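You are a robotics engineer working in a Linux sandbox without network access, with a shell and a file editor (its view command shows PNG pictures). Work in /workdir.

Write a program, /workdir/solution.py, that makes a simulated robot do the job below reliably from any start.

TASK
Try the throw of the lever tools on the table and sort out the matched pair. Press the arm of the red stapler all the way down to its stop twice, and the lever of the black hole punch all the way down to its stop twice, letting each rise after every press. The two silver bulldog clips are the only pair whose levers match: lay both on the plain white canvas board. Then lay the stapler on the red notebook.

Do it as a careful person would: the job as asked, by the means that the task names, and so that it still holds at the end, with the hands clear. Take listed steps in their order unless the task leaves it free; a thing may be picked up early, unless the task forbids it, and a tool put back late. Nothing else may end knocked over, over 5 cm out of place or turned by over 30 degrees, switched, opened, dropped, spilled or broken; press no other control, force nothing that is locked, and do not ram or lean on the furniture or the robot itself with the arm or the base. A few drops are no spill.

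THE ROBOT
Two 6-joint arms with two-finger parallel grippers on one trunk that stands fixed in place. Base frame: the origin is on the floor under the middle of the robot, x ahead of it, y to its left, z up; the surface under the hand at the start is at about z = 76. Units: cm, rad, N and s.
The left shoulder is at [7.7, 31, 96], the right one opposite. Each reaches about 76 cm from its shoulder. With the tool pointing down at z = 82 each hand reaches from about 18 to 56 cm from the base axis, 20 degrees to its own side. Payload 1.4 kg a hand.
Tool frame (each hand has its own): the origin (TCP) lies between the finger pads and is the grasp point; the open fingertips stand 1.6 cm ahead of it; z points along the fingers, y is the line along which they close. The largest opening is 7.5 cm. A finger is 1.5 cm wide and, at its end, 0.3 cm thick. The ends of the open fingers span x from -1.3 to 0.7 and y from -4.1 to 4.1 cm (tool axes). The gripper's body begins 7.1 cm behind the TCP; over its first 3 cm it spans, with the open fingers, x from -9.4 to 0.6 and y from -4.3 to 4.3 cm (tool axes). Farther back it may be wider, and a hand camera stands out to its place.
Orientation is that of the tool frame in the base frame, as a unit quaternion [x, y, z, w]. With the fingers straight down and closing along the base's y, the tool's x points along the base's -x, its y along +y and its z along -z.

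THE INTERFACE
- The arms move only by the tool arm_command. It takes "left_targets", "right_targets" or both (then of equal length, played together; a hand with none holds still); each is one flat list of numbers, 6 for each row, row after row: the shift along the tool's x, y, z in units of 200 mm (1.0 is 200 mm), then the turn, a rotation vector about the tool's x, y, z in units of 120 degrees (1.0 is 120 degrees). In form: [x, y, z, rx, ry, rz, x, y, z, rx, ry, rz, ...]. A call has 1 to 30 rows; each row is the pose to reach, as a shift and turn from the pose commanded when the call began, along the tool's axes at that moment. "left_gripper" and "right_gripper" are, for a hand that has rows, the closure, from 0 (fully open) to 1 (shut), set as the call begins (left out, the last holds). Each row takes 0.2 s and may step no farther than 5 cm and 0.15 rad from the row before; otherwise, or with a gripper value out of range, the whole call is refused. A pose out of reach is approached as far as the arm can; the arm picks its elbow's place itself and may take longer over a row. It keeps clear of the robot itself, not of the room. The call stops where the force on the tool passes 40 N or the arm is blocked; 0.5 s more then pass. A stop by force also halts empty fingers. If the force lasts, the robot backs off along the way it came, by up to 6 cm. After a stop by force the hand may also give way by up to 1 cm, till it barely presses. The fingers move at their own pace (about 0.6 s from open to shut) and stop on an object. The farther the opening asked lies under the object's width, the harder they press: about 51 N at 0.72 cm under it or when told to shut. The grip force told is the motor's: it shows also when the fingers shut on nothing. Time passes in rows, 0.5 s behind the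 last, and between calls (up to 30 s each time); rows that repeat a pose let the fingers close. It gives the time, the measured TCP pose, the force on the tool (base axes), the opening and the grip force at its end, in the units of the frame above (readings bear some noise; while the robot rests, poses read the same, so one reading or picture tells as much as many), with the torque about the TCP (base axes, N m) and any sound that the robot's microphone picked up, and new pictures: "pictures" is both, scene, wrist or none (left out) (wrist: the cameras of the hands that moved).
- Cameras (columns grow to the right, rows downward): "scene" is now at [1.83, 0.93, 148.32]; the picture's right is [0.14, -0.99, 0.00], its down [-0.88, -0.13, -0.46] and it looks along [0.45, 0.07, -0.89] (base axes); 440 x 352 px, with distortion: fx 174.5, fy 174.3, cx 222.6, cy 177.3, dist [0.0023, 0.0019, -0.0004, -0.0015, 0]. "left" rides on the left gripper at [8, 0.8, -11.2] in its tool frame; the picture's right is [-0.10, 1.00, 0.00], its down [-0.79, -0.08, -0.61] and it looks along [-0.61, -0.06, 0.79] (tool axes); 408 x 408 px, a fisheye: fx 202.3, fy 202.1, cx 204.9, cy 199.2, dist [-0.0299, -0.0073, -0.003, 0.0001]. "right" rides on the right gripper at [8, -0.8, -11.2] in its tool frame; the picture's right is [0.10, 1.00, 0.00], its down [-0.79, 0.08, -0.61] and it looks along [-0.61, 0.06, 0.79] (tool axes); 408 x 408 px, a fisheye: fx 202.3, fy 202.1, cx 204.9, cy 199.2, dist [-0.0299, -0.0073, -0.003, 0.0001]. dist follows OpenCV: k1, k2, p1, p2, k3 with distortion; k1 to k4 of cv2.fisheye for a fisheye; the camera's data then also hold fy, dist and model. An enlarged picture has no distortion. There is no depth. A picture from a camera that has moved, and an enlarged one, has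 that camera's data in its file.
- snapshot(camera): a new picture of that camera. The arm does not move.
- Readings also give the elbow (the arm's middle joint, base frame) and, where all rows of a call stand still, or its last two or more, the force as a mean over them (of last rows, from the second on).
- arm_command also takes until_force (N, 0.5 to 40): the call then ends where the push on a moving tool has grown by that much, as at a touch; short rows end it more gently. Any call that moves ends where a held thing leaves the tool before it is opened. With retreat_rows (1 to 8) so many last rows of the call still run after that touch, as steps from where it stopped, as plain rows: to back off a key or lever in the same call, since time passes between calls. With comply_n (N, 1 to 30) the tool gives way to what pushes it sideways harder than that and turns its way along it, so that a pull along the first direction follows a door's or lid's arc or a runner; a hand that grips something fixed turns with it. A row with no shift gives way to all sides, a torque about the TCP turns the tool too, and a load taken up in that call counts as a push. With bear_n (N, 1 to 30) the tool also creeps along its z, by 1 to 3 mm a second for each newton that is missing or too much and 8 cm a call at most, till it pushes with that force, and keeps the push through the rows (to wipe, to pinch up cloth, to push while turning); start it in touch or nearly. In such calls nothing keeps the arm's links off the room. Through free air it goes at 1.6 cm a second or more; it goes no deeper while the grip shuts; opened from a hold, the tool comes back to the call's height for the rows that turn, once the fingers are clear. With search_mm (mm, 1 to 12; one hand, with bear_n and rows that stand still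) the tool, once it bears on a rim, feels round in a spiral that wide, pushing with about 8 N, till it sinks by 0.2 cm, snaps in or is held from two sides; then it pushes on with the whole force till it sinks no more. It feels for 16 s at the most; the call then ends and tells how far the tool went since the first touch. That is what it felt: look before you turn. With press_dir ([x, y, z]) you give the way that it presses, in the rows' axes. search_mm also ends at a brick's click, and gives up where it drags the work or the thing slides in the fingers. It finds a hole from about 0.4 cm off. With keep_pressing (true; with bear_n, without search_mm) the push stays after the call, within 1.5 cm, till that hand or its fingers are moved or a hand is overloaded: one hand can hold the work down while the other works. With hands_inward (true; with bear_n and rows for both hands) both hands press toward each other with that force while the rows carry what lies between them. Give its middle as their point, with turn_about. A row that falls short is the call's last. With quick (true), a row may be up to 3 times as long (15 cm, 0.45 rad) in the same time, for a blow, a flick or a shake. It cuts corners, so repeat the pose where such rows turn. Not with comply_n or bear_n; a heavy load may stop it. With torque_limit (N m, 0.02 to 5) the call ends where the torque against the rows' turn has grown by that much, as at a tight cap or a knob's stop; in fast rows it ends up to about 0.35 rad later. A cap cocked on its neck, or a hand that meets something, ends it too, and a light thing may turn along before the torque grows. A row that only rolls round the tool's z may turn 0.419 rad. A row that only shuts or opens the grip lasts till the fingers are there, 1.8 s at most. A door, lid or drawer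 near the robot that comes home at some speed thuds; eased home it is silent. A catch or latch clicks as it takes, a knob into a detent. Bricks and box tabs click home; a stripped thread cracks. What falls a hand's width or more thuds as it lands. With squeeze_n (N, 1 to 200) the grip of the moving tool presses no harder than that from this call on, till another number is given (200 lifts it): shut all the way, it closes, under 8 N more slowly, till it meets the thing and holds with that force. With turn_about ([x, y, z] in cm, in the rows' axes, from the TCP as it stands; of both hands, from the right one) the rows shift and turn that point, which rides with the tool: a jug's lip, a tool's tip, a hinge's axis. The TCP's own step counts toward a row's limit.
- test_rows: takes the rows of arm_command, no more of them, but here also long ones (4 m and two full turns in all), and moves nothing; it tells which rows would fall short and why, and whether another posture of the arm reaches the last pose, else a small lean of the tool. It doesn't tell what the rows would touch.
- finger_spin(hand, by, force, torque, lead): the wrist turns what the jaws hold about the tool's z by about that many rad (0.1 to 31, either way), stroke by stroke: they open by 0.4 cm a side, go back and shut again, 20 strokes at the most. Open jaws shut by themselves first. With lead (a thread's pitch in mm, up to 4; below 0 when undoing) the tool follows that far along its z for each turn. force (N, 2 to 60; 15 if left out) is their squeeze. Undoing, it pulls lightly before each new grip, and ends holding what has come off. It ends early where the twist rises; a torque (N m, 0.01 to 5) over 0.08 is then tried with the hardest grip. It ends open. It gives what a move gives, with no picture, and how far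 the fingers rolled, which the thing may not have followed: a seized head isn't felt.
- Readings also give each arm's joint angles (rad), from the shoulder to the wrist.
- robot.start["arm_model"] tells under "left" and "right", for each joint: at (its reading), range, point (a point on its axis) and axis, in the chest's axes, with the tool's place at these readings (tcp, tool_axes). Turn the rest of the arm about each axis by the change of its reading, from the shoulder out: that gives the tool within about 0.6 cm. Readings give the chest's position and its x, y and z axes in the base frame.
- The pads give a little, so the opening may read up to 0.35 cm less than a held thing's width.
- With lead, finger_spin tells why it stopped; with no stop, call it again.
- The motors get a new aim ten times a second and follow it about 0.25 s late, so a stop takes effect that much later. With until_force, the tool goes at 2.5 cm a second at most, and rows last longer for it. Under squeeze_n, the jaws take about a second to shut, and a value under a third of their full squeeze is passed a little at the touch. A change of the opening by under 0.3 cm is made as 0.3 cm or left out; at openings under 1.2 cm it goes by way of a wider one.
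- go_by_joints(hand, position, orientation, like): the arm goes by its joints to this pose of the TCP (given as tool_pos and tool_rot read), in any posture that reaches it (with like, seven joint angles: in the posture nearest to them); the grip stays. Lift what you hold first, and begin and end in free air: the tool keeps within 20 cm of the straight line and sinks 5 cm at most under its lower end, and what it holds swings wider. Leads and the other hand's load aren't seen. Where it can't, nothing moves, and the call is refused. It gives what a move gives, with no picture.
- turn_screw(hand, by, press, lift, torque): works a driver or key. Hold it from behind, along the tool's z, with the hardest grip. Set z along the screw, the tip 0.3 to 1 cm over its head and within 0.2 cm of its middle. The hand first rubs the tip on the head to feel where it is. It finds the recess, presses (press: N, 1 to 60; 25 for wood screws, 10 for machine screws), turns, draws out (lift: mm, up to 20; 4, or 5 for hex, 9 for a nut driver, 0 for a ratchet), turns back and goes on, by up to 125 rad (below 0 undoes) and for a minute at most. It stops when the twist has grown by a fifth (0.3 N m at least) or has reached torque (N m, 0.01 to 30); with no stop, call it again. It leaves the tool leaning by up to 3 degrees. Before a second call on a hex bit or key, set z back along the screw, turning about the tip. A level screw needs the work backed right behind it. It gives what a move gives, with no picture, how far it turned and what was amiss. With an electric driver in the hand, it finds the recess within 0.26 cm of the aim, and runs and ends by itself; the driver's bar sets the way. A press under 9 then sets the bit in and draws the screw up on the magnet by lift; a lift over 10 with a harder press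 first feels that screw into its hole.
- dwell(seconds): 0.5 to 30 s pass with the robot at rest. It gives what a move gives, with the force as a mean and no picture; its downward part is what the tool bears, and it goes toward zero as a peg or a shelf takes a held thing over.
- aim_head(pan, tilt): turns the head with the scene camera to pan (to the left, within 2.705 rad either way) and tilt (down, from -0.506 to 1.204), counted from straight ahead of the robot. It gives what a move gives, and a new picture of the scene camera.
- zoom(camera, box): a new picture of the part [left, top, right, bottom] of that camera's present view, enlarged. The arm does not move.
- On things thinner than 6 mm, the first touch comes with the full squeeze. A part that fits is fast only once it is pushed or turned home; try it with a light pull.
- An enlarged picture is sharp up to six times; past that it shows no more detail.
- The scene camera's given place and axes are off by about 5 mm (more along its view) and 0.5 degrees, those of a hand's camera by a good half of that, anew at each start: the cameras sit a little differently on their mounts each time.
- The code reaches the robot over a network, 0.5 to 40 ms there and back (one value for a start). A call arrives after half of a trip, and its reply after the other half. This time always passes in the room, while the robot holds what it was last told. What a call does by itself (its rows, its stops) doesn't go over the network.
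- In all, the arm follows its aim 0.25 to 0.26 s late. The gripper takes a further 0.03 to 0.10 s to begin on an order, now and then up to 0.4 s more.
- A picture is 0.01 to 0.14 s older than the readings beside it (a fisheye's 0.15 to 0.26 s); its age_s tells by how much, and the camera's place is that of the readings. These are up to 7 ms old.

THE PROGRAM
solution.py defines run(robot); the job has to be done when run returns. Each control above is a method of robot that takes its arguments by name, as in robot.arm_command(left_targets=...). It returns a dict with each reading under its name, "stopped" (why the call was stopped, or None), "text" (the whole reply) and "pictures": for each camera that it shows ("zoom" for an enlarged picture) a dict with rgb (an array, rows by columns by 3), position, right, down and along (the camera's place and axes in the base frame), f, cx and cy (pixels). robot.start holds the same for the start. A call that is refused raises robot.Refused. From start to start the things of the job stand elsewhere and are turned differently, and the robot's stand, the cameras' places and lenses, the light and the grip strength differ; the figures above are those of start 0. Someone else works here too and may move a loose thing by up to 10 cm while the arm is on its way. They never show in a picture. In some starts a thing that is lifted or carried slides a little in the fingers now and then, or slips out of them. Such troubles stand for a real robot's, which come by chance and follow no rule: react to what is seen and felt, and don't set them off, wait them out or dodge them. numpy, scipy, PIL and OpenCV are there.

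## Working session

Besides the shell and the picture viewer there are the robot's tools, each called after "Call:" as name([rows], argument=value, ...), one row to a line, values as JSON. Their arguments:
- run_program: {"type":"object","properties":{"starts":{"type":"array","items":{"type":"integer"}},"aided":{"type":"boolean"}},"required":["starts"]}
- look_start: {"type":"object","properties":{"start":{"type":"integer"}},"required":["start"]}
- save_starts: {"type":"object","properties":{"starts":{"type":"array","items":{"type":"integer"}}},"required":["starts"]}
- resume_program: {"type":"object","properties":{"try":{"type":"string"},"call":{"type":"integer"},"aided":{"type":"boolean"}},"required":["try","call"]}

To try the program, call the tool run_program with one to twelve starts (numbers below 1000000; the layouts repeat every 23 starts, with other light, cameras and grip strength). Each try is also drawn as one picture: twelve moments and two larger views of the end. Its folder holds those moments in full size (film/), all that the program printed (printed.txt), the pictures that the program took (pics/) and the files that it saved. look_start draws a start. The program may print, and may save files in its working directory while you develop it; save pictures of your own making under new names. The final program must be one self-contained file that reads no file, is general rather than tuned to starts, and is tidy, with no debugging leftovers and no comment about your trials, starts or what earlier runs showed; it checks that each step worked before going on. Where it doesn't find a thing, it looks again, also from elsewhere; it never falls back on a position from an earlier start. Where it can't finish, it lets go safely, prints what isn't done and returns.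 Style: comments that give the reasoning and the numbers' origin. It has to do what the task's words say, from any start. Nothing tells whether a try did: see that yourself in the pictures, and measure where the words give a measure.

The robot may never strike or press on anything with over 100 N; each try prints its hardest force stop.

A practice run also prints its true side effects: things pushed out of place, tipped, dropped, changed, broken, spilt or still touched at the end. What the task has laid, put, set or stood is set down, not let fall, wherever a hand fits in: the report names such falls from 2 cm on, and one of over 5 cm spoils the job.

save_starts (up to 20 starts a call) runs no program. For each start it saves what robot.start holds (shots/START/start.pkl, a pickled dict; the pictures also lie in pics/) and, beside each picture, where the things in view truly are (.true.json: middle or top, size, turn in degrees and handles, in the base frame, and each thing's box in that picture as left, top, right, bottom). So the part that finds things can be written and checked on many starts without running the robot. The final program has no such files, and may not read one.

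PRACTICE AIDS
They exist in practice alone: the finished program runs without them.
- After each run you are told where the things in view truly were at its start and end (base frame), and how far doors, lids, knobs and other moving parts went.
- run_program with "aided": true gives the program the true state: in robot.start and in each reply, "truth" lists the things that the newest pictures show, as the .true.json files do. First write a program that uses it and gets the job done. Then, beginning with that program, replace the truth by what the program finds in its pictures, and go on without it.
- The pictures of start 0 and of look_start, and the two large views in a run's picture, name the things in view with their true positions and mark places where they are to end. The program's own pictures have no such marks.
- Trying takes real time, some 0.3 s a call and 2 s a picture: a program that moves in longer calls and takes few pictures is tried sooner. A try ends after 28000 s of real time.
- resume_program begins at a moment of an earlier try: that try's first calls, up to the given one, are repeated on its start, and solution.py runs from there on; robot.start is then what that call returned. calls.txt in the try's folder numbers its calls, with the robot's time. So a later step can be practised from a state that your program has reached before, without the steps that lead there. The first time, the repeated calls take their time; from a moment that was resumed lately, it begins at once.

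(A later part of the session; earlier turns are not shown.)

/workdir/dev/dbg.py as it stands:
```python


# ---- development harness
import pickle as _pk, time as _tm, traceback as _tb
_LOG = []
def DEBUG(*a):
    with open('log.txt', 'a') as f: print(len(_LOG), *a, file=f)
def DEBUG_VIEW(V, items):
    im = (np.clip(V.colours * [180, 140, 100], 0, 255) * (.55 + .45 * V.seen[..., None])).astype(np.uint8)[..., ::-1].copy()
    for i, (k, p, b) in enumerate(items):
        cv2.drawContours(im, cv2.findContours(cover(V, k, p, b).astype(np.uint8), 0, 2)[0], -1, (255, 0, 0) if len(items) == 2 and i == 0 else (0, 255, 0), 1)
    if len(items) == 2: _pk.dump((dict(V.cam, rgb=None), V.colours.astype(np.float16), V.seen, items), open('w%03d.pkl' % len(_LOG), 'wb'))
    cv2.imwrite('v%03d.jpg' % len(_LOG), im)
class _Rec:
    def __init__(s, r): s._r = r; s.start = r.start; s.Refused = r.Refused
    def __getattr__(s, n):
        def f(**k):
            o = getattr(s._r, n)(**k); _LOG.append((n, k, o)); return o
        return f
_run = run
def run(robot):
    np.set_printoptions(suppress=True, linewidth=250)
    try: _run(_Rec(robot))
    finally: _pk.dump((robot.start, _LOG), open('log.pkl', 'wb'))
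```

```bash
cat /tmp/bash_jobs.1000/76af82e4e08b/stdout | cut -c1-300; cd /workdir; grep -m12 "fit stapler" runs/019_start103/log.txt | head -7 | cut -c1-80
```

```text
stapler 100 [(0, '14'), (0, '210'), (0.59, '2'), (0.6, '220'), (0.63, '13'), (0.64, '243')] false [(0.56, '1'), (0.49, '1'), (0.47, '36')]
hole punch 97 [(0, '0'), (0, '11'), (0, '12'), (0, '15'), (0, '17'), (0, '18')] false [(0.59, '246'), (0.55, '5'), (0.51, '254')]
clip 200 [(0, '0'), (0, '1'), (0, '1'), (0, '10'), (0, '10'), (0, '11')] false [(0.63, '207'), (0.62, '207'), (0.57, '259')]
board 100 [(0, '209'), (0, '235'), (0, '25'), (0.4, '255'), (0.47, '2'), (0.53, '220')] false [(0.76, '31'), (0.74, '215'), (0.65, '243')]
notebook 100 [(0, '1'), (0, '14'), (0, '203'), (0, '205'), (0, '209'), (0, '210')] false [(0.44, '39'), (0.43, '239'), (0.42, '23')]
7 fit stapler 0.5 [51.47  1.45  0.33]
7 fit stapler 0.41 [61.55 17.74  3.36]
7 fit stapler 0.29 [ 57.33 -13.17   3.56]
7 fit stapler 0.25 [66.83 19.    0.21]
7 fit stapler 0.25 [57.17 -1.83  5.13]
7 fit stapler 0.11 [ 61.17 -11.83   3.56]
16 fit stapler 0.48 [51.99  1.61  3.51]
```

View /workdir/pics/x.jpg

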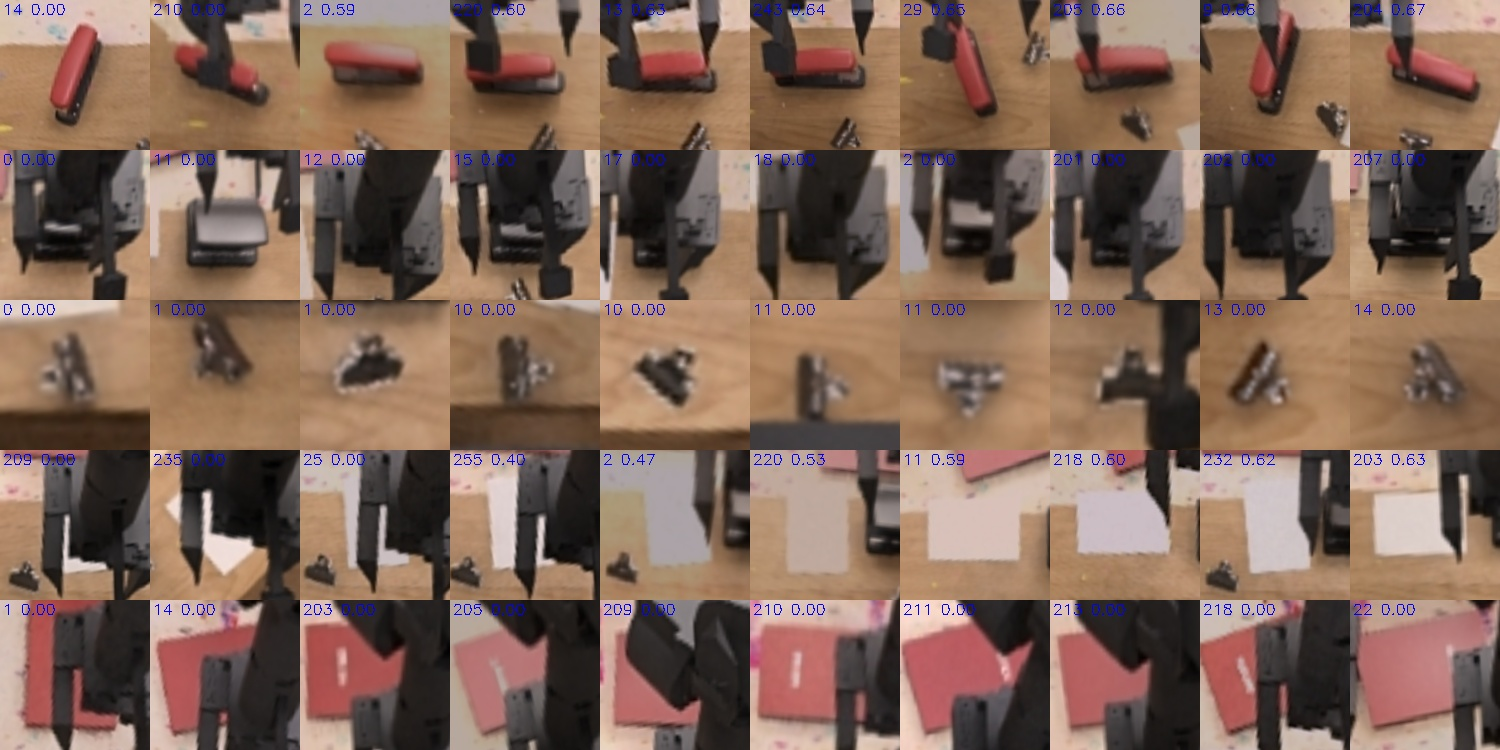

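```bash
cd /workdir; wc -l src/*.py dev/dbg.py; cat src/1_head.py src/2_cam.py
```

```text
  143 src/1_head.py
  253 src/2_cam.py
  170 src/3_find.py
  313 src/4_arm.py
  314 src/5_plan.py
  287 src/6_job.py
   24 dev/dbg.py
 1504 total
"""Press the stapler and the hole punch twice each, lay both bulldog clips on the
canvas board, then lay the stapler on the notebook.

Before every step the arms go aside and the head camera makes a map of the table,
in which the things are found by their outlines. The arms' readings are off by up to
2 cm and 6 degrees, so each picture of a hand camera is matched with that map: this
tells where the hand truly is, and whether the thing still lies where it was seen.

Units are cm, rad and N, in the base frame as the head camera sees it.
A thing's pose is (x, y, yaw); a hand's pose is (x, y, z, yaw, tilt).
"""
from contextlib import suppress
from functools import lru_cache

import cv2
import numpy as np
from scipy import ndimage
from scipy.optimize import least_squares
from scipy.spatial.transform import Rotation

TABLE = 76.0
UP = np.array([0.0, 0.0, 1.0])


class Setback(Exception):
    """A step has not worked; it is begun anew after a fresh look."""


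def wrap(angle):
    return (angle + np.pi) % (2 * np.pi) - np.pi


def ramp(value, low, high):
    return np.clip((value - low) / (high - low), 0, 1)


def dot(a, b):
    return (a * b).sum(-1)


def turn(rotvec):
    return Rotation.from_rotvec(rotvec).as_matrix()


def spin(points, yaw):
    """Points (..., 2 or 3) turned about the vertical."""
    c, s = np.cos(yaw), np.sin(yaw)
    x, y = points[..., 0], points[..., 1]
    parts = [c * x - s * y, s * x + c * y, *np.moveaxis(points[..., 2:], -1, 0)]
    return np.stack(np.broadcast_arrays(*parts), -1)


def placed(points, pose):
    """A thing's own points in the base frame, the thing standing on the table."""
    return spin(np.asarray(points, float), pose[2]) + (pose[0], pose[1], TABLE)


# ---------------------------------------------------------------- shapes

def slab(profile, half_width):
    """Corners of an (x, z) profile drawn out to both sides in y."""
    return np.array([(x, s * half_width, z) for x, z in profile for s in (-1, 1)], float)


def block(x0, x1, half_width, height):
    return slab([(x0, 0), (x1, 0), (x1, height), (x0, height)], half_width)


def rounded(half_length, half_width, height):
    return np.r_[block(0.5 - half_length, half_length - 0.5, half_width, height),
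                 block(-half_length, half_length, half_width - 0.5, height)]


CIRCLE = np.linspace(0, 2 * np.pi, 12, endpoint=False)


def clip_handle(x, z, slope, radius=0.85):
    along = radius * np.cos(CIRCLE)
    return np.c_[x - along * np.cos(slope), radius * np.sin(CIRCLE), z + along * np.sin(slope)]


# Each thing as convex parts with a colour, measured from close pictures of it.
SHAPES = {
    # Hinge at +x; the red arm rises toward the nose.
    "stapler": [
        ("dark", rounded(7.4, 1.85, 0.7)),
        ("dark", block(4.0, 6.5, 1.4, 3.0)),
        ("scarlet", np.r_[slab([(7.0, 3.2), (0, 4.8), (-4, 5.0), (-6.9, 5.1)], 1.75),
                          slab([(6.75, 4.1), (0, 5.55), (-6.6, 5.7)], 1.35)])],
    # Hinge at +x; the lever rises toward -x.
    "hole punch": [
        ("dark", rounded(5.25, 5.75, 1.5)),
        ("dark", block(0, 4.2, 5.1, 3.9)),
        ("dark", np.r_[slab([(3.8, 3.85)], 4.8),
                       slab([(-0.2, 6.2), (-4.8, 7.45), (-4.8, 6.7)], 5.25)])],
    # Jaws with their lip at +x, the barrel, one handle lying and one standing up.
    "clip": [
        ("metal", slab([(2.2, 0), (0.4, 0), (1.0, 1.7)], 2.55)),
        ("metal", slab(np.c_[0.3 + 0.68 * np.cos(CIRCLE), 0.9 + 0.68 * np.sin(CIRCLE)], 2.35)),
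        ("metal", clip_handle(-1.35, 0.2, 0)),
        ("metal", np.r_[slab([(0.4, 0.1)], 1.7), slab([(-1.35, 0.1)], 0.3)]),
        ("metal", clip_handle(-0.15, 2.85, 0.9)),
        ("metal", np.r_[slab([(1.0, 1.7)], 1.7), slab([(-0.15, 2.85)], 0.3)])],
    "board": [("white", slab([(-5, 0.3), (5, 0.3)], 7.5))],
    "notebook": [("pink", slab([(-7.6, 1.4), (7.6, 1.4)], 10.5))],
}
# Half sizes and height of what things are laid on, and the outlines of those things.
TARGETS = {"board": ((5.0, 7.5), 0.3), "notebook": ((7.5, 10.4), 1.4)}
FOOTPRINTS = {"clip": np.r_[slab([(2.2, 0), (-0.4, 0)], 2.55), slab([(-2.2, 0)], 0.6)][:, :2],
              "stapler": slab([(-7.4, 0), (7.4, 0)], 1.8)[:, :2]}

# Sections of a finger in the tool's axes: z, x from, x to, thickness. The first is as
# specified; the others are measured from pictures of the hand.
FINGER = np.array([(1.6, -1.3, 0.7, 0.3), (-2.5, -3.0, 0.8, 1.2), (-6.5, -8.8, 0.8, 2.9)])
HAND_BODY = np.array([(x, y, -7.1) for x in np.linspace(-9.4, 0.6, 9) for y in np.linspace(-4.6, 4.6, 5)]
                     + [(x, y, -10.1) for x in (-9.4, 0.6) for y in (-4.6, 0, 4.6)])
# The camera is a 2.2 cm cube on a stalk; this box covers it on either hand.
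HAND_CAMERA = np.array([(x, y, z) for x in (7.4, 10.4) for y in (-2, 0, 2) for z in (-10.8, -13.8)]
                       + [(x, 0, -11) for x in (2.5, 5)])
# The two edges that an open finger shows to the hand camera, measured in its pictures: the
# one toward the other finger, and the outer one.
FINGER_EDGES = (np.array([(-1.3, 3.88, 1.3), (-1.96, 3.77, -0.3), (-3.0, 3.66, -2.8)]),
                np.array([(0.72, 4.11, 0.5), (0.74, 4.21, -0.3), (0.76, 4.39, -1.3),
                          (0.8, 4.89, -2.8), (0.8, 5.49, -4.3)]))


def finger_points(opening, side, depths, shares=(0, 1)):
    """Points on both faces of a finger; share 0 is its slanted back, 1 its edge by the camera."""
    sections = [[np.interp(-z, -FINGER[:, 0], FINGER[:, i]) for i in (1, 2, 3)] for z in depths]
    return np.array([(x0 + share * (x1 - x0), side * (opening / 2 + y), z)
                     for z, (x0, x1, thick) in zip(depths, sections) for share in shares for y in (0, thick)])


@lru_cache
def hand_points(opening):
    """Points on the hand, in the tool's axes, for keeping it clear of things. On the fingers'
    backs they are 0.6 cm apart, so that the edge of a lever can't pass between them."""
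    back = np.r_[np.linspace(1.6, -2.5, 7), np.linspace(-2.85, -6.5, 12)]
    fingers = [finger_points(opening, side, depths, shares) for side in (-1, 1)
               for depths, shares in ((back, (0,)), (np.linspace(1.6, -6.5, 7), (0.5, 1)))]
    return np.concatenate([*fingers, HAND_BODY, HAND_CAMERA])


# ---------------------------------------------------------------- cameras

# The mapped part of the table covers all that the arms reach in front of the robot.
MAP_X, MAP_Y, MAP_SCALE = (12.0, 88.0), (-48.0, 48.0), 6.0
MAP_SIZE = (int(np.ptp(MAP_X) * MAP_SCALE), int(np.ptp(MAP_Y) * MAP_SCALE))


def project(cam, points):
    """Pixels (column, row) of points. The head camera's slight distortion is left out:
    everything is measured in its enlarged pictures, which have none."""
    d = np.asarray(points, float) - cam["position"]
    x, y, z = d @ cam["right"], d @ cam["down"], d @ cam["along"]
    if cam.get("model") == "fisheye":
        r = np.hypot(x, y) + 1e-9
        angle = np.minimum(np.arctan2(r, z), 1.5)
        scale = angle * np.polyval([*cam["dist"][::-1], 1], angle ** 2) / r
    else:
        scale = 1 / np.maximum(z, 1e-3)
    return np.stack([cam["cx"] + cam["f"] * x * scale,
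                     cam["cy"] + cam.get("fy", cam["f"]) * y * scale], -1)


def rays(cam, pixels):
    x = (pixels[..., 0] - cam["cx"]) / cam["f"]
    y = (pixels[..., 1] - cam["cy"]) / cam.get("fy", cam["f"])
    z = np.ones_like(x)
    if cam.get("model") == "fisheye":
        r = angle = np.hypot(x, y) + 1e-9
        for _ in range(6):
            angle = np.minimum(r / np.polyval([*cam["dist"][::-1], 1], angle ** 2), 1.5)
        z = r / np.tan(angle)
    return np.stack([x, y, z], -1) @ np.array([cam["right"], cam["down"], cam["along"]])


def on_table(cam, pixels):
    """Where the rays of these pixels meet the table."""
    ray = rays(cam, pixels)
    return cam["position"] + ray * (TABLE - cam["position"][2]) / np.minimum(ray[..., 2:], -1e-3)


def pixel_grid(shape):
    return np.dstack(np.meshgrid(np.arange(shape[1]), np.arange(shape[0]))).astype(float)


def looking_down(eye):
    """A made-up camera at eye whose picture of the table is the map."""
    return {"position": np.asarray(eye, float), "right": np.array([0.0, -1, 0]),
            "down": np.array([-1.0, 0, 0]), "along": -UP, "f": MAP_SCALE * (eye[2] - TABLE),
            "cx": (MAP_Y[1] - eye[1]) * MAP_SCALE, "cy": (MAP_X[1] - eye[0]) * MAP_SCALE}


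MAP_POINTS = on_table(looking_down((0, 0, 150)), pixel_grid(MAP_SIZE))


def sample(cam, image, points):
    """What cam's image shows at a grid of points; 0 outside it."""
    pixels = project(cam, points).astype(np.float32)
    return cv2.remap(image.astype(np.float32), pixels[..., 0], pixels[..., 1], cv2.INTER_LINEAR)


def shifted(cam, change):
    """The camera moved by change[:3] and turned by the rotation vector change[3:]."""
    axes = {name: turn(change[3:]) @ cam[name] for name in ("right", "down", "along")}
    return {**cam, **axes, "position": cam["position"] + change[:3]}


def blur(image, sigma):
    return cv2.GaussianBlur(image.astype(np.float32), (0, 0), sigma)


def grow(mask, radius):
    disc = cv2.getStructuringElement(cv2.MORPH_ELLIPSE, (2 * int(radius) + 1,) * 2)
    return cv2.dilate(mask.astype(np.uint8), disc) > 0


def shrink(mask, radius):
    return ~grow(~mask, radius)


def paint(image, pixels, value):
    """Fills the convex hull of pixels, to a sixteenth of a pixel."""
    hull = cv2.convexHull(np.rint(np.clip(pixels, -2000, 2000) * 16).astype(np.int32))
    cv2.fillConvexPoly(image, hull, value, cv2.LINE_8, 4)


def edges(image, strong):
    """Edge direction as a doubled angle, so that it makes no difference which side is the
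    lighter; its length tends to 1 for slopes over strong."""
    gx, gy = cv2.Sobel(image, -1, 1, 0) / 8, cv2.Sobel(image, -1, 0, 1) / 8
    xx, yy, xy = (np.atleast_3d(g).mean(2) for g in (gx * gx, gy * gy, gx * gy))
    power = xx + yy + 1e-9
    return np.dstack([xx - yy, 2 * xy]) * (np.tanh(np.sqrt(power) / strong) / power)[..., None]


class View:
    """A picture made ready for finding things. Its colours are given as multiples of the
    table's wood, which takes out each camera's brightness and cast."""

    def __init__(self, cam, colours, seen):
        self.cam, self.colours, self.seen = cam, colours, seen
        # The 0.04 keeps the grain of black pixels from looking like colour.
        r, g, b = cv2.split(np.log(blur(colours, 0.7) + 0.04) - np.float32(np.log(1.04)))
        # In these logarithms, (r - g, b - g) is (-0.19, 0.28) for grey and white, (-0.13,
        # 0.20) for the paper and (0.52, 0.26) for the stapler. So redness is within 0.05 of 0
        # for all that is wood, paper or grey. The glossy notebook has 0.7, but only 0.1 where
        # it mirrors the light.
        redness = (r - g) + 0.65 * (b - g)
        lit = ramp(r, -1.1, -0.8)
        red = ramp(redness, 0.14, 0.28) * lit
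        pink = ramp(blur(redness, 1.0), 0.055, 0.125) * lit
        grey = ramp(b - g, 0.13, 0.22) * ramp(-r, -0.02, 0.15)
        dark = np.maximum(ramp(-r, 0.45, 0.8), grey) * (1 - red)
        self.colour = {
            "red": red,
            "pink": pink,
            "scarlet": ramp(redness, 0.25, 0.45) * lit,
            "dark": dark,
            "white": ramp(b, 0.2, 0.4) * (1 - pink) * (0.5 + 0.5 * ramp(b - g, 0.2, 0.25)),
        }
        # Lightness and hue, scaled so that shadows and the wood's grain stay under about 0.5.
        self.tone = np.dstack([r / 0.6, (r - g) / 0.2, (b - g) / 0.2])
        self.edges = edges(np.log(blur(colours, 0.9) + 0.2), 0.035)

    def top_down(self):
        return View(looking_down(self.cam["position"]), sample(self.cam, self.colours, MAP_POINTS),
                    sample(self.cam, self.seen, MAP_POINTS) > 0.99)


def make_map(whole, tiles):
    """Joins the head camera's enlarged pictures into one View from above."""
    overview = sample(whole, whole["rgb"], MAP_POINTS)
    rgb, weight = 1e-3 * overview, 1e-3
    for tile in tiles:
        part = sample(tile, tile["rgb"], MAP_POINTS)
        inside = sample(tile, np.ones(tile["rgb"].shape[:2]), MAP_POINTS) > 0.999
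        # Each picture has an exposure of its own.
        usable = inside & (overview.min(2) > 40) & (overview.max(2) < 245)
        part *= np.median(overview[usable] / (part[usable] + 0.1), 0)
        feather = cv2.distanceTransform(inside.astype(np.uint8), cv2.DIST_L1, 3).clip(0, 30)[..., None]
        rgb, weight = rgb + feather * part, weight + feather
    rgb /= weight
    # Of the bright pixels, the wood is the third that has the least blue.
    bright = rgb[rgb[..., 0] > 0.6 * np.percentile(rgb[..., 0], 85)]
    yellowness = bright[:, 1] / (bright[:, 2] + 1)
    low, high = np.percentile(yellowness, (65, 90))
    colours = rgb / np.median(bright[(yellowness > low) & (yellowness < high)], 0)
    # The table is the hull of the largest bright region. The dark beyond its edge is left
    # out, or it would pass for part of a clip lying there.
    regions, _ = ndimage.label(shrink(blur(colours[..., 0], 1) > 0.6, 2))
    largest = regions == 1 + np.bincount(regions.ravel())[1:].argmax()
    table = np.zeros(MAP_SIZE, np.uint8)
    paint(table, np.argwhere(largest)[:, ::-1], 1)
    return View(looking_down(whole["position"]), colours, table > 0)


def mount_error(shots):
    """How far a hand camera truly sits from its given place, in the tool's axes: the shift at
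    which the edges of the open fingers, dark against the table, are where the pictures show
    them. shots: pictures, each with the tool's position and axes."""
    finger, outward = [], []
    for sign, corners in zip((-1, 1), FINGER_EDGES):
        finger += [np.linspace(a, b, 6, endpoint=False) for a, b in zip(corners, corners[1:])]
        outward += [(0, 0.12 * sign, 0)] * 6 * (len(corners) - 1)
    points, outward = (np.r_[part, part * (1, -1, 1)] for part in (np.concatenate(finger), np.array(outward)))
    best = np.zeros(3)
    for step in (0.15, 0.04):
        shifts = best + step * np.mgrid[-10:11, -7:8, -12:13].reshape(3, -1).T
        contrast = 0
        for cam, position, axes in shots:
            light = blur(cam["rgb"].mean(2), 0.8)
            for sign in (1, -1):
                contrast += sign * sample(cam, light, (points + sign * outward - shifts[:, None]) @ axes.T + position)
        best = shifts[contrast.sum(1).argmax()]
    return best


def texture(colours):
    """Grain and spots, without shading and at an even contrast."""
    log = np.log(colours + 0.07)
    return np.tanh((blur(log, 1.2) - blur(log, 4.5)) / 0.04)


def match_patches(cam, detail, usable, table, reach):
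    """Compares patches of a hand picture with the map as cam would see it. Returns their
    middles and, for each, the likeness at all shifts up to reach pixels."""
    half = 10
    points = on_table(cam, pixel_grid(usable.shape))
    # Beyond 55 cm the table is seen at too flat an angle.
    known = (sample(table.cam, table.seen, points) > 0.99) & (
        np.linalg.norm(points - cam["position"], axis=2) < 55)
    expected = texture(sample(table.cam, table.colours, points)) * shrink(known, 3)[..., None]
    expected = np.pad(expected, ((reach, reach), (reach, reach), (0, 0)))
    good = shrink(usable & known, half + 2)
    middles = [(x, y) for y in range(half, good.shape[0] - half, 12)
               for x in range(half, good.shape[1] - half, 12) if good[y, x]]
    far = half + 1 + 2 * reach
    likeness = [cv2.matchTemplate(expected[y - half:y + far, x - half:x + far],
                                  detail[y - half:y + half + 1, x - half:x + half + 1],
                                  cv2.TM_CCOEFF_NORMED) for x, y in middles]
    return np.array(middles), np.array(likeness)


def peak(likeness):
    """The best shift to a fraction of a pixel, and a weight matrix that is small along the
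    wood's grain, where the shift is not determined. None if nothing matches."""
    row, col = np.unravel_index(likeness.argmax(), likeness.shape)
    if likeness[row, col] < 0.45 or min(row, col) == 0 or max(row, col) == len(likeness) - 1:
        return None
    q = likeness[row - 1:row + 2, col - 1:col + 2]
    slope = np.array([q[1, 2] - q[1, 0], q[2, 1] - q[0, 1]]) / 2
    mixed = (q[2, 2] + q[0, 0] - q[0, 2] - q[2, 0]) / 4
    sharpness, axes = np.linalg.eigh(-np.array([[q[1, 2] + q[1, 0] - 2 * q[1, 1], mixed],
                                                [mixed, q[2, 1] + q[0, 1] - 2 * q[1, 1]]]))
    sharpness = np.maximum(sharpness, 1e-3)
    shift = np.array([col, row]) - len(likeness) // 2 + np.clip(axes @ (slope @ axes / sharpness), -1, 1)
    return shift, (axes * np.sqrt(sharpness / 0.1)) @ axes.T


def register(cam, usable, table):
    """The change of a hand camera's pose that makes its picture agree with the map, or None."""
    detail = texture(cam["rgb"] / np.float32(170))
    # First a vote among all turns up to 7 degrees, which move the picture by up to 28 px.
    reach = 28
    middles, likeness = match_patches(cam, detail, usable, table, reach)
    if len(middles) < 20:
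        return None
    points = on_table(cam, middles)
    flow = np.stack([(project(shifted(cam, 1e-3 * axis), points) - middles) / 1e-3
                     for axis in np.eye(6)[3:]], -1)
    turns = np.radians(np.mgrid[-7:7.1:0.5, -7:7.1:0.5, -7:7.1:0.5].reshape(3, -1).T)
    at = np.clip(np.rint(reach - np.einsum("pij,tj->tpi", flow, turns)), 0, 2 * reach).astype(int)
    votes = ndimage.maximum_filter(np.maximum(likeness, 0) ** 2, (1, 3, 3))
    change = np.r_[0, 0, 0, turns[votes[np.arange(len(middles)), at[..., 1], at[..., 0]].sum(1).argmax()]]
    # Then all six values. Things that stand up from the table fall out as outliers.
    for reach in (7, 4):
        guess = shifted(cam, change)
        middles, likeness = match_patches(guess, detail, usable, table, reach)
        matches = [(middle, *found) for middle, found in zip(middles, map(peak, likeness)) if found]
        if len(matches) < 20:
            return None
        middles, shifts, weights = map(np.array, zip(*matches))
        points = on_table(guess, middles + shifts)

        def misfit(trial):
            error = np.einsum("pij,pj->pi", weights, project(shifted(cam, trial), points) - middles)
            return np.r_[error.ravel(), 0.5 * trial[:3]]

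        fit = least_squares(misfit, change, loss="cauchy", f_scale=0.5, x_scale=[0.3] * 3 + [0.01] * 3)
        change = fit.x
    agreeing = np.linalg.norm(fit.fun[:-3].reshape(-1, 2), axis=1) < 1
    return change if agreeing.sum() >= 20 and agreeing.mean() > 0.5 else None
```

```bash
cd /workdir; cat src/3_find.py src/4_arm.py
```

```text
# ---------------------------------------------------------------- finding things

# Least likeness at which a thing counts as found. The things themselves score 0.62 to 0.95,
# the clutter on the table up to 0.5.
FOUND = 0.55


class Outline:
    """How a thing at a pose would look in a camera, within a window of its picture."""

    def __init__(self, cam, kind, pose, base=0.0):
        parts = [(colour, project(cam, placed(corners + base * UP, pose))) for colour, corners in SHAPES[kind]]
        corners = np.clip(np.concatenate([pixels for _, pixels in parts]), -100, 700)
        # The thing is compared with a rim of about 0.9 cm around it.
        rim = int(np.clip(0.9 * np.linalg.norm(np.ptp(project(cam, placed([(0, 0, 0), (0, 0.7, 0), (0.7, 0, 0)], pose)), axis=0)), 3, 10))
        self.low = np.floor(corners.min(0)).astype(int) - rim - 1
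        self.size = np.ceil(corners.max(0)).astype(int) + rim + 2 - self.low
        self.names = list(dict.fromkeys(colour for colour, _ in parts))
        # Drawn three times too large and then reduced, so that the edges lie between pixels.
        labels = np.zeros(3 * self.size[::-1], np.uint8)
        for colour, pixels in parts:
            paint(labels, 3 * (pixels - self.low) + 1, 1 + self.names.index(colour))
        self.areas = np.dstack([cv2.resize((labels == 1 + i).astype(np.float32), tuple(self.size),
                                           interpolation=cv2.INTER_AREA) for i in range(len(self.names))])
        whole = self.areas.sum(2)
        self.rim = grow(whole > 0.5, rim) * (1 - whole)
        self.edges = edges(blur(self.areas, 0.6), 0.5)

    def window(self, image, spare):
        image = image.view(np.uint8) if image.dtype == bool else image
        return cv2.warpAffine(image, np.c_[np.eye(2), spare - self.low], tuple(self.size + 2 * spare),
                              flags=cv2.INTER_NEAREST).astype(np.float32)

    def showing(self, view, name, spare):
        """How much each pixel of the window looks like that colour. Bright steel has none of
        its own: it is what differs from the ground around it, being darker or greyer."""
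        if name != "metal":
            return self.window(view.colour[name], spare)
        tone, around = self.window(view.tone, spare), self.window(view.seen, spare) > 0
        around &= np.pad(self.areas[..., 0], spare) == 0
        ground = np.median(tone[around], 0) if around.any() else 0
        return ramp(np.linalg.norm(tone - ground, axis=2), 0.5, 1.1)

    def likeness(self, view, spare=0):
        """From 0 to 1, for all shifts up to spare pixels: half of it for the colours being
        inside the outline and not around it, half for edges that run along it."""
        seen = self.window(view.seen, spare)

        def total(image, weights):
            if spare:
                return cv2.matchTemplate(image, weights.astype(np.float32), cv2.TM_CCORR)
            return np.array([[(image * weights).sum()]])

        def share(value, weights):
            # What is hidden doesn't count, but at least half of the thing has to show.
            return value / np.maximum(total(seen, weights), 0.5 * weights.sum() + 1e-6)

        whole, colour = self.areas.sum(2), 0
        for name, area in zip(self.names, np.moveaxis(self.areas, 2, 0)):
            image = self.showing(view, name, spare).astype(np.float32) * seen
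            colour += share(total(image, area), whole) - (
                share(total(image, self.rim), self.rim) * area.sum() / (whole.sum() + 1e-6))
        along = total(self.window(view.edges, spare) * seen[..., None], self.edges)
        return (colour + share(along, np.linalg.norm(self.edges, axis=2))) / 2


def refine(view, kind, pose, base=0.0, steps=(0.4, 0.2, 0.1)):
    """Climbs from pose to the best fit nearby. Returns the likeness and the pose."""
    def likeness(trial):
        return Outline(view.cam, kind, trial, base).likeness(view).item()

    # A turn is scaled so that it moves the thing's ends as far as a shift does.
    radius = max(np.abs(corners[:, :2]).max() for _, corners in SHAPES[kind])
    moves = [s * m for m in np.diag([1, 1, 1 / radius]) for s in (1, -1)]
    best = likeness(pose), np.array(pose, float)
    for step in steps:
        for _ in range(6):
            trials = [best[1] + step * spin(move, pose[2]) for move in moves]
            better = max(((likeness(trial), trial) for trial in trials), key=lambda fit: fit[0])
            if better[0] <= best[0]:
                break
            best = better
    return best


def fit_near(view, kind, spot, base=0.0):
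    """The best fit at any yaw within a few cm of spot, in a view from above."""
    spare = int(MAP_SCALE * {"clip": 2, "notebook": 8}.get(kind, 4))
    fits = []
    for yaw in np.radians(np.arange(0, 180 if kind in TARGETS else 360, 10 if kind == "clip" else 6)):
        likeness = Outline(view.cam, kind, (*spot, yaw), base).likeness(view, spare)
        shift = np.array(np.unravel_index(likeness.argmax(), likeness.shape)) - spare
        fits.append((likeness.max(), (*(spot - shift / MAP_SCALE), yaw)))
    fits.sort(reverse=True)
    if fits[0][0] < 0.6 * FOUND:
        return fits[0][0], np.array(fits[0][1])
    # An outline can fit nearly as well the other way round, so the best such pose competes.
    other = next(pose for _, pose in fits if abs(wrap(pose[2] - fits[0][1][2])) > 0.7)
    return max((refine(view, kind, pose, base) for pose in (fits[0][1], other)), key=lambda fit: fit[0])


def within_reach(kind, spot):
    """Nothing of the job is out of the arms' reach, while much clutter is."""
    x, y = spot[..., 0], np.abs(spot[..., 1])
    return (np.hypot(x - 6, y - 30) < {"clip": 66, "notebook": 90}.get(kind, 74)) & (y < 42.5)


def likely_spots(view, kind, free, count):
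    """The strongest patches of the thing's main colour and about its size."""
    width = {"clip": 1.2, "stapler": 1.5}.get(kind, 3.0) * MAP_SCALE
    image = view.colour["dark" if kind == "clip" else SHAPES[kind][-1][0]] * free
    if kind == "board":
        # The paper is nearly as white, but a little darker in blue. Clips on it are filled in.
        image = cv2.morphologyEx(image * blur(view.colours[..., 2], 4), cv2.MORPH_CLOSE, np.ones((27, 27)))
    strength = blur(image, width) - 0.5 * blur(image, 2.5 * width)
    strength *= within_reach(kind, MAP_POINTS)
    spots = []
    for _ in range(count):
        row, col = np.unravel_index(strength.argmax(), strength.shape)
        if strength[row, col] < 0.08:
            break
        spots.append(MAP_POINTS[row, col, :2])
        cv2.circle(strength, (int(col), int(row)), int(2.5 * width), 0, -1)
    return spots


def cover(view, kind, pose, base=0.0):
    """The pixels of a view that a thing hides."""
    mask = np.zeros(view.seen.shape, np.uint8)
    for _, corners in SHAPES[kind]:
        paint(mask, project(view.cam, placed(corners + base * UP, pose)), 1)
    return mask > 0


def inset(points, target, pose):
    """How far points (..., 2) lie inside the edges of the board or notebook."""
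    return (TARGETS[target][0] - np.abs(spin(points - pose[:2], -pose[2]))).min(-1)


def support(things, spot):
    """Height above the table of the surface at spot."""
    return max([height for target, (_, height) in TARGETS.items()
                for pose in things.get(target, ()) if inset(np.asarray(spot[:2]), target, pose) > 0], default=0.0)


def find_things(view, hints):
    """All things of the job in a view from above, as lists of poses by kind. hints are
    where things were seen or laid last; they have to fit too, but are preferred a little."""
    things, free = {}, view.seen.copy()
    for kind, wanted, tries in (("notebook", 1, 3), ("board", 1, 4), ("hole punch", 1, 3),
                                ("stapler", 1, 6), ("clip", 2, 10)):
        fits = [refine(view, kind, pose, support(things, pose)) for pose in hints.get(kind, ())]
        fits = [(likeness + 0.05, pose) for likeness, pose in fits]
        if sum(likeness > FOUND + 0.15 for likeness, _ in fits) < wanted:
            fits += [fit_near(view, kind, spot, support(things, spot))
                     for spot in likely_spots(view, kind, free, tries)]
        things[kind] = []
        for likeness, pose in sorted(fits, key=lambda fit: -fit[0]):
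            DEBUG("fit", kind, round(float(likeness), 2), np.round(pose, 2))
            hidden = cover(view, kind, pose, support(things, pose))
            apart = all(np.hypot(*(pose - other)[:2]) > 2.5 for other in things[kind])
            # A clip's outline also fits parts of the larger dark things.
            alone = kind != "clip" or (hidden & free).sum() > 0.5 * hidden.sum()
            if likeness > FOUND and apart and alone and within_reach(kind, pose) and len(things[kind]) < wanted:
                things[kind].append(pose)
                if kind in ("hole punch", "stapler"):
                    free &= ~grow(hidden, 3)
    return things


# ---------------------------------------------------------------- the arms

# Lengths and joint ranges from robot.start["arm_model"]. The joints are counted as: swing,
# upper arm from the vertical, elbow from straight, wrist pitch, wrist yaw, roll.
UPPER_ARM, FOREARM, WRIST_LINK = 26.4, 25.22, 7.38
TCP_FROM_WRIST = np.array([4.43, 0, 16.64])
JOINT_LOW = np.array([-2.0, -1.53, 0.15, -1.53, -1.53, -2.05])
JOINT_HIGH = np.array([2.0, 2.05, 2.81, 1.53, 1.53, 2.05])

# The robot keeps the hand off the plate that its arms stand on, and off their feet.
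# Sizes as test_rows tells them, with 0.4 cm added for the corrections made on the way.
PLATE_FRONT, PLATE_TOP, FOOT_RADIUS = 16.4, 85.9, 6.4

# Friction leaves a joint this far behind its command: half the gap between the readings
# after a move one way and after one the other way.
JOINT_LAG = np.array([0.003, 0.010, 0.006, 0.004, 0.005, 0.004])

# As squeeze_n, this lifts the limit on the grip.
FULL_SQUEEZE = 200

# Expected sizes of what puts the readings off: the six joints' zeros, then a shift and a
# turn at the tool, then the same at the table (from the head camera's mount).
ERROR_SIZES = np.repeat([0.02, 0.04, 0.3, 0.02, 0.8, 0.01], 3)
# Scatter of one measured hand pose: shift, turn.
SIGHTING_NOISE = np.repeat([0.15, 0.005], 3)


def tool_axes(pose):
    """Columns x, y, z of the tool. At yaw 0 the hand camera is on the robot's side;
    tilt swings the fingers forward, away from the camera."""
    yaw, tilt = pose[..., 3], pose[..., 4]
    c, s, zero = np.cos(tilt), np.sin(tilt), np.zeros_like(tilt)
    columns = ([-c, zero, -s], [zero, zero + 1, zero], [s, zero, -c])
    return np.stack([spin(np.stack(column, -1), yaw) for column in columns], -1)


def carried(points, pose):
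    """Points given in the tool's axes, in the base frame: (..., points, 3)."""
    return points @ np.swapaxes(tool_axes(pose), -1, -2) + pose[..., None, :3]


def raised(pose, height, back=0.0):
    """The hand's pose higher up, drawn back along the fingers by the share back."""
    pose = np.array(pose, float)
    behind = -back * height * np.tan(pose[..., 4])
    pose[..., :3] += np.stack([behind * np.cos(pose[..., 3]), behind * np.sin(pose[..., 3]),
                               height + 0 * behind], -1)
    return pose


class Arm:
    """An arm's geometry, and what has been learned about the error of its readings."""

    def __init__(self, name, start):
        self.name = name
        self.side = 1 if name == "left" else -1
        model, chest = start["arm_model"][name], np.array(start["chest position"])
        self.root = chest + (*model["point"][0][:2], model["point"][1][2])
        self.sightings = []
        self.errors = np.zeros(len(ERROR_SIZES))

    def solve(self, position, axes):
        """Joint angles for a tool pose, with a point on each joint's axis and that axis.
        Out of reach, the elbow's angle is negative by 0.1 for each cm that is missing."""
        wrist = position - axes @ TCP_FROM_WRIST
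        swing = np.arctan2(wrist[..., 1] - self.root[1], wrist[..., 0] - self.root[0])
        out, across = spin(np.array([1.0, 0, 0]), swing), spin(np.array([0, 1.0, 0]), swing)

        def lean(angle):
            return np.sin(angle)[..., None] * out + np.cos(angle)[..., None] * UP

        along = axes[..., 2]
        pitch = np.arctan2(dot(along, out), along[..., 2]) % (2 * np.pi)
        shoulder, knuckle = self.root + 2 * out, wrist - WRIST_LINK * lean(pitch)
        span = np.linalg.norm(knuckle - shoulder, axis=-1)
        bend = np.arccos(np.clip((span ** 2 - UPPER_ARM ** 2 - FOREARM ** 2) / (2 * UPPER_ARM * FOREARM), -1, 1))
        upper = np.arctan2(dot(knuckle - shoulder, out), (knuckle - shoulder)[..., 2]) - np.arctan2(
            FOREARM * np.sin(bend), UPPER_ARM + FOREARM * np.cos(bend))
        pivot = lean(pitch + np.pi / 2)
        angles = np.stack([swing, upper, bend - 0.1 * np.maximum(span - UPPER_ARM - FOREARM, 0),
                           pitch - upper - bend - 0.24, np.arcsin(np.clip(dot(along, across), -1, 1)),
                           np.arctan2(dot(axes[..., 1], pivot), dot(axes[..., 0], pivot))], -1)
        points = [self.root, shoulder, shoulder + UPPER_ARM * lean(upper), knuckle, wrist, wrist]
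        return angles, points, [UP, across, across, across, pivot, along]

    def error_effects(self, position, axes):
        """The tool's shift and turn for one unit of each error: (..., 6, errors)."""
        _, points, directions = self.solve(position, axes)
        own, fixed = list(np.moveaxis(axes, -1, 0)), list(np.eye(3))
        effects = [(np.cross(d, position - p), d) for p, d in zip(points, directions)]
        effects += [(d, 0 * d) for d in own] + [(0 * d, d) for d in own]
        effects += [(d, 0 * d) for d in fixed] + [(np.cross(d, position - (45, 0, TABLE)), d) for d in fixed]
        return np.stack([np.concatenate([part + 0 * position for part in pair], -1) for pair in effects], -1)

    def error_at(self, position, axes):
        return self.error_effects(position, axes) @ self.errors

    def learn(self, position, axes, error):
        """Takes in one measured error at a true pose. The newest one counts most, since the
        hand is about to work right there."""
        self.sightings.append((self.error_effects(position, axes), error))
        weights = [1 / SIGHTING_NOISE] * (len(self.sightings) - 1) + [4 / SIGHTING_NOISE]
        a = np.concatenate([w[:, None] * e * ERROR_SIZES for w, (e, _) in zip(weights, self.sightings)])
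        b = np.concatenate([w * e for w, (_, e) in zip(weights, self.sightings)])
        self.errors = ERROR_SIZES * np.linalg.solve(a.T @ a + np.eye(len(ERROR_SIZES)), a.T @ b)

    def as_read(self, pose):
        """The readings at which the hand truly has this pose."""
        position, axes = pose[..., :3], tool_axes(pose)
        error = self.error_at(position, axes)
        return position - error[..., :3], turn(-error[..., 3:].reshape(-1, 3)).reshape(axes.shape) @ axes

    def as_true(self, position, axes):
        true = position, axes
        for _ in range(3):
            error = self.error_at(*true)
            true = position + error[:3], turn(error[3:]) @ axes
        return true

    def margin(self, pose, hand):
        """How far the nearest joint is from its end at these poses; negative if out of reach.
        A cm between the points of the hand and the robot's body counts as 0.2 rad."""
        position, axes = self.as_read(pose)
        angles = self.solve(position, axes)[0]
        x, y, z = np.moveaxis(hand @ np.swapaxes(axes, -1, -2) + position[..., None, :], -1, 0)
        gap = np.minimum(np.hypot(np.maximum(x - PLATE_FRONT, 0), np.maximum(z - PLATE_TOP, 0)),
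                         np.hypot(x - self.root[0], np.abs(y) - abs(self.root[1])) - FOOT_RADIUS)
        return np.minimum(np.minimum(angles - JOINT_LOW, JOINT_HIGH - angles).min(-1), 0.2 * gap.min(-1))

    def unwound(self, pose):
        """The same poses, their yaw within half a turn of the way the arm points. Between two
        such poses the wrist rolls the way that stays within its range."""
        pose = np.array(pose, float)
        swing = np.arctan2(pose[..., 1] - self.root[1], pose[..., 0] - self.root[0])
        pose[..., 3] = swing + wrap(pose[..., 3] - swing)
        return pose


class Hand(Arm):
    """An arm that moves. Rows count from the commanded pose, so that is kept track of."""

    def __init__(self, name, robot):
        super().__init__(name, robot.start)
        self.robot, self.reply = robot, robot.start
        # The way each joint last moved, from -1 to 1.
        self.heading = np.zeros(6)
        self.resync()
        # Pictures of the open fingers, and the error of the camera's place that they show.
        self.shots = [(robot.start["pictures"][name], *self.reading())] * int(self.opening() > 7.4)
        self.mount = np.zeros(3)

    def reading(self):
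        return (np.array(self.reply[self.name + "_tool_pos"]),
                Rotation.from_quat(self.reply[self.name + "_tool_rot"]).as_matrix())

    def position(self):
        return self.as_true(*self.reading())[0]

    def opening(self):
        return self.reply[self.name + "_grip_width"]

    def push(self):
        """The upward force on the tool."""
        return self.reply.get(self.name + "_mean force", self.reply[self.name + "_ft_force"])[2]

    def led(self, position, axes, heading):
        """The command that brings the hand to rest at a pose in spite of friction."""
        lead = dot(self.error_effects(position, axes)[..., :6], (JOINT_LAG * heading)[..., None, :])
        return position + lead[..., :3], turn(lead[..., 3:]) @ axes

    def resync(self):
        """Reckons the commanded pose anew from where the free hand rests. The next moves
        then make up for whatever else holds the hand off its command, such as a load."""
        self.angles = self.solve(*self.reading())[0]
        self.command = self.led(*self.reading(), self.heading)
        position, axes = self.as_true(*self.reading())
        self.aim = self.unwound(np.r_[position, np.arctan2(-axes[0, 1], axes[1, 1]),
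                                      np.arctan2(-axes[2, 0], -axes[2, 2])])

    def rows(self, positions, axes):
        origin, frame = self.command
        rows = np.c_[(positions - origin) @ frame / 20,
                     Rotation.from_matrix(frame.T @ axes).as_rotvec() / np.radians(120)]
        return {self.name + "_targets": rows.ravel().tolist()}

    def reaches(self, opening, *poses):
        """Asks the robot whether the hand can go through up to ten poses. Its answer holds
        for the fingers as they are, so they are set first."""
        if abs(self.opening() - opening) > 0.3:
            self.grip(opening)
        path = np.concatenate([np.linspace(a, b, 4)[1:] for a, b in zip((self.aim, *poses), poses)])
        text = self.robot.test_rows(**self.rows(*self.as_read(path)))["text"]
        DEBUG("test_rows", text[:200])
        return "fall short" not in text

    def move(self, *poses, pace=2.5, rest=0, opening=None, picture=False, **options):
        """Goes through poses in straight lines at pace cm a row, then rests for rest rows.
        At the most, a row and the lead stay within the 5 cm and 0.15 rad that are allowed."""
        path = [self.aim]
        for pose in poses:
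            change = pose - path[-1]
            rows = max(np.linalg.norm(change[:3]) / pace, np.hypot(*change[3:]) / min(0.09, 0.05 * pace))
            path += list(np.linspace(path[-1], pose, int(rows) + 2)[1:])
        path = np.array(path[1:] + path[-1:] * rest)
        for first in range(0, len(path), 30):
            part = path[first:first + 30]
            wanted, headings = self.as_read(part), []
            for angles in self.solve(*wanted)[0]:
                self.heading = np.clip(self.heading + (angles - self.angles) / 0.003, -1, 1)
                self.angles = angles
                headings.append(self.heading)
            positions, axes = self.led(*wanted, np.array(headings))
            order = {**self.rows(positions, axes), **options}
            if opening is not None:
                order[self.name + "_gripper"] = float(np.clip(1 - opening / 7.5, 0, 1))
            if picture and first + 30 >= len(path):
                order["pictures"] = "wrist"
            try:
                self.reply = self.robot.arm_command(**order)
            except self.robot.Refused as reason:
                self.resync()
                raise Setback(f"the {self.name} arm refused a move: {reason}") from None
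            DEBUG("move", self.name, self.reply["clock"], part[-1].round(2), "err", (self.position() - part[-1, :3]).round(2), "F", self.reply[self.name + "_ft_force"], "w", self.opening(), self.reply["stopped"], self.reply.get("heard", ""), [l for l in self.reply["text"].split("\n") if "reach" in l or "short" in l])
            if self.reply["stopped"] or (poses and "short by" in self.reply["text"]):
                self.heading = np.zeros(6)
                self.resync()
                # To end a few mm short at the limit of reach does no harm.
                if not self.reply["stopped"] and np.linalg.norm((self.aim - path[-1]) * (1, 1, 1, 10, 10)) < 0.8:
                    return
                raise Setback(f"the {self.name} arm stopped: {self.reply['stopped'] or 'out of reach'}")
            self.aim, self.command = part[-1], (positions[-1], axes[-1])

    def settle(self, pose, tolerance=0.2):
        """Takes out what is left between the hand and the pose. Friction and load account for
        3 cm and 6 N upward at the most; beyond that the hand is caught on something."""
        for _ in range(3):
            miss = np.linalg.norm(self.position() - pose[:3])
            if miss < tolerance:
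                return
            if miss > 4 or self.push() > 8:
                raise Setback(f"the {self.name} hand is held up by something")
            self.resync()
            self.move(pose, rest=1)

    def grip(self, opening, squeeze=FULL_SQUEEZE):
        # The fingers take up to 0.4 s to begin and 0.6 s to travel.
        self.move(rest=4, opening=opening, squeeze_n=squeeze)

    def hides(self, cam, shape):
        """The pixels of the hand camera's picture that show the hand itself."""
        position, axes = self.reading()
        mask = np.zeros(shape, np.uint8)
        for side in (-1, 1):
            for depths in (FINGER[:2, 0], FINGER[1:, 0]):
                paint(mask, project(cam, finger_points(self.opening(), side, depths) @ axes.T + position), 1)
        # Below the fingers' roots the picture shows little but the gripper and the room.
        mask[int(project(cam, position + axes @ (0.8, 0, -6.0))[1]):] = 1
        return grow(mask, 8)

    def look(self, table, held=None):
        """Learns the hand's true pose from the picture of the last move, and returns that
        picture as a View. held: the parts of a thing in the fingers, in the tool's axes."""
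        cam, (position, axes) = self.reply["pictures"][self.name], self.reading()
        if not self.sightings and self.opening() > 7.4:
            self.shots.append((cam, position, axes))
            self.mount = mount_error(self.shots)
            DEBUG("mount", self.mount.round(2))
        cam = {**cam, "position": cam["position"] + axes @ self.mount}
        rgb = cam["rgb"].astype(np.float32)
        hidden = self.hides(cam, rgb.shape[:2]).astype(np.uint8)
        for corners in held or ():
            thing = np.zeros_like(hidden)
            paint(thing, project(cam, corners @ axes.T + position), 1)
            hidden |= grow(thing, 12)
        pixels = pixel_grid(hidden.shape)
        # The fisheye's circle is dark beyond 1.05 focal lengths from its middle.
        seen = (hidden == 0) & (np.linalg.norm(pixels - (cam["cx"], cam["cy"]), axis=2) < 1.02 * cam["f"])

        def corrected():
            true_position, true_axes = self.as_true(position, axes)
            twist = true_axes @ axes.T
            shift = true_position + twist @ (cam["position"] - position) - cam["position"]
            return shifted(cam, np.r_[shift, Rotation.from_matrix(twist).as_rotvec()])

        guess, (true_position, true_axes) = corrected(), self.as_true(position, axes)
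        change = register(guess, seen, table)
        DEBUG("register", self.name, None if change is None else np.r_[change[:3], np.degrees(change[3:])].round(2))
        # Once the errors are roughly known, a large change can only be a false match.
        if change is not None and (len(self.sightings) < 2 or (
                np.linalg.norm(change[:3]) < 1.5 and np.linalg.norm(change[3:]) < 0.06)):
            twist = turn(change[3:])
            true_position = guess["position"] + change[:3] + twist @ (true_position - guess["position"])
            true_axes = twist @ true_axes
            self.learn(true_position, true_axes, np.r_[
                true_position - position, Rotation.from_matrix(true_axes @ axes.T).as_rotvec()])
        self.resync()
        cam = corrected()
        # The colours are matched to the map's on the table close to the hand.
        points = on_table(cam, pixels)
        mapped = sample(table.cam, table.colours, points)
        on_top = sample(table.cam, table.seen, points) > 0.99
        usable = seen & on_top & (mapped.min(2) > 0.6) & (np.linalg.norm(points - position, axis=2) < 30)
        if usable.sum() < 500:
            raise Setback(f"the {self.name} hand's camera doesn't see the table")
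        colours = rgb * np.median(mapped[usable] / (rgb[usable] + 1), 0)
        # Off the table, what is dark may be the floor as well as a thing.
        seen &= on_top | (colours[..., 0] > 0.75)
        # Outlines are drawn with straight edges, so the fisheye's bending is taken out.
        straight = {**cam, "model": None, "f": 170, "fy": 170, "cx": 280, "cy": 280}
        points = cam["position"] + rays(straight, pixel_grid((561, 561)))
        return View(straight, sample(cam, colours, points), sample(cam, seen, points) > 0.99)
```

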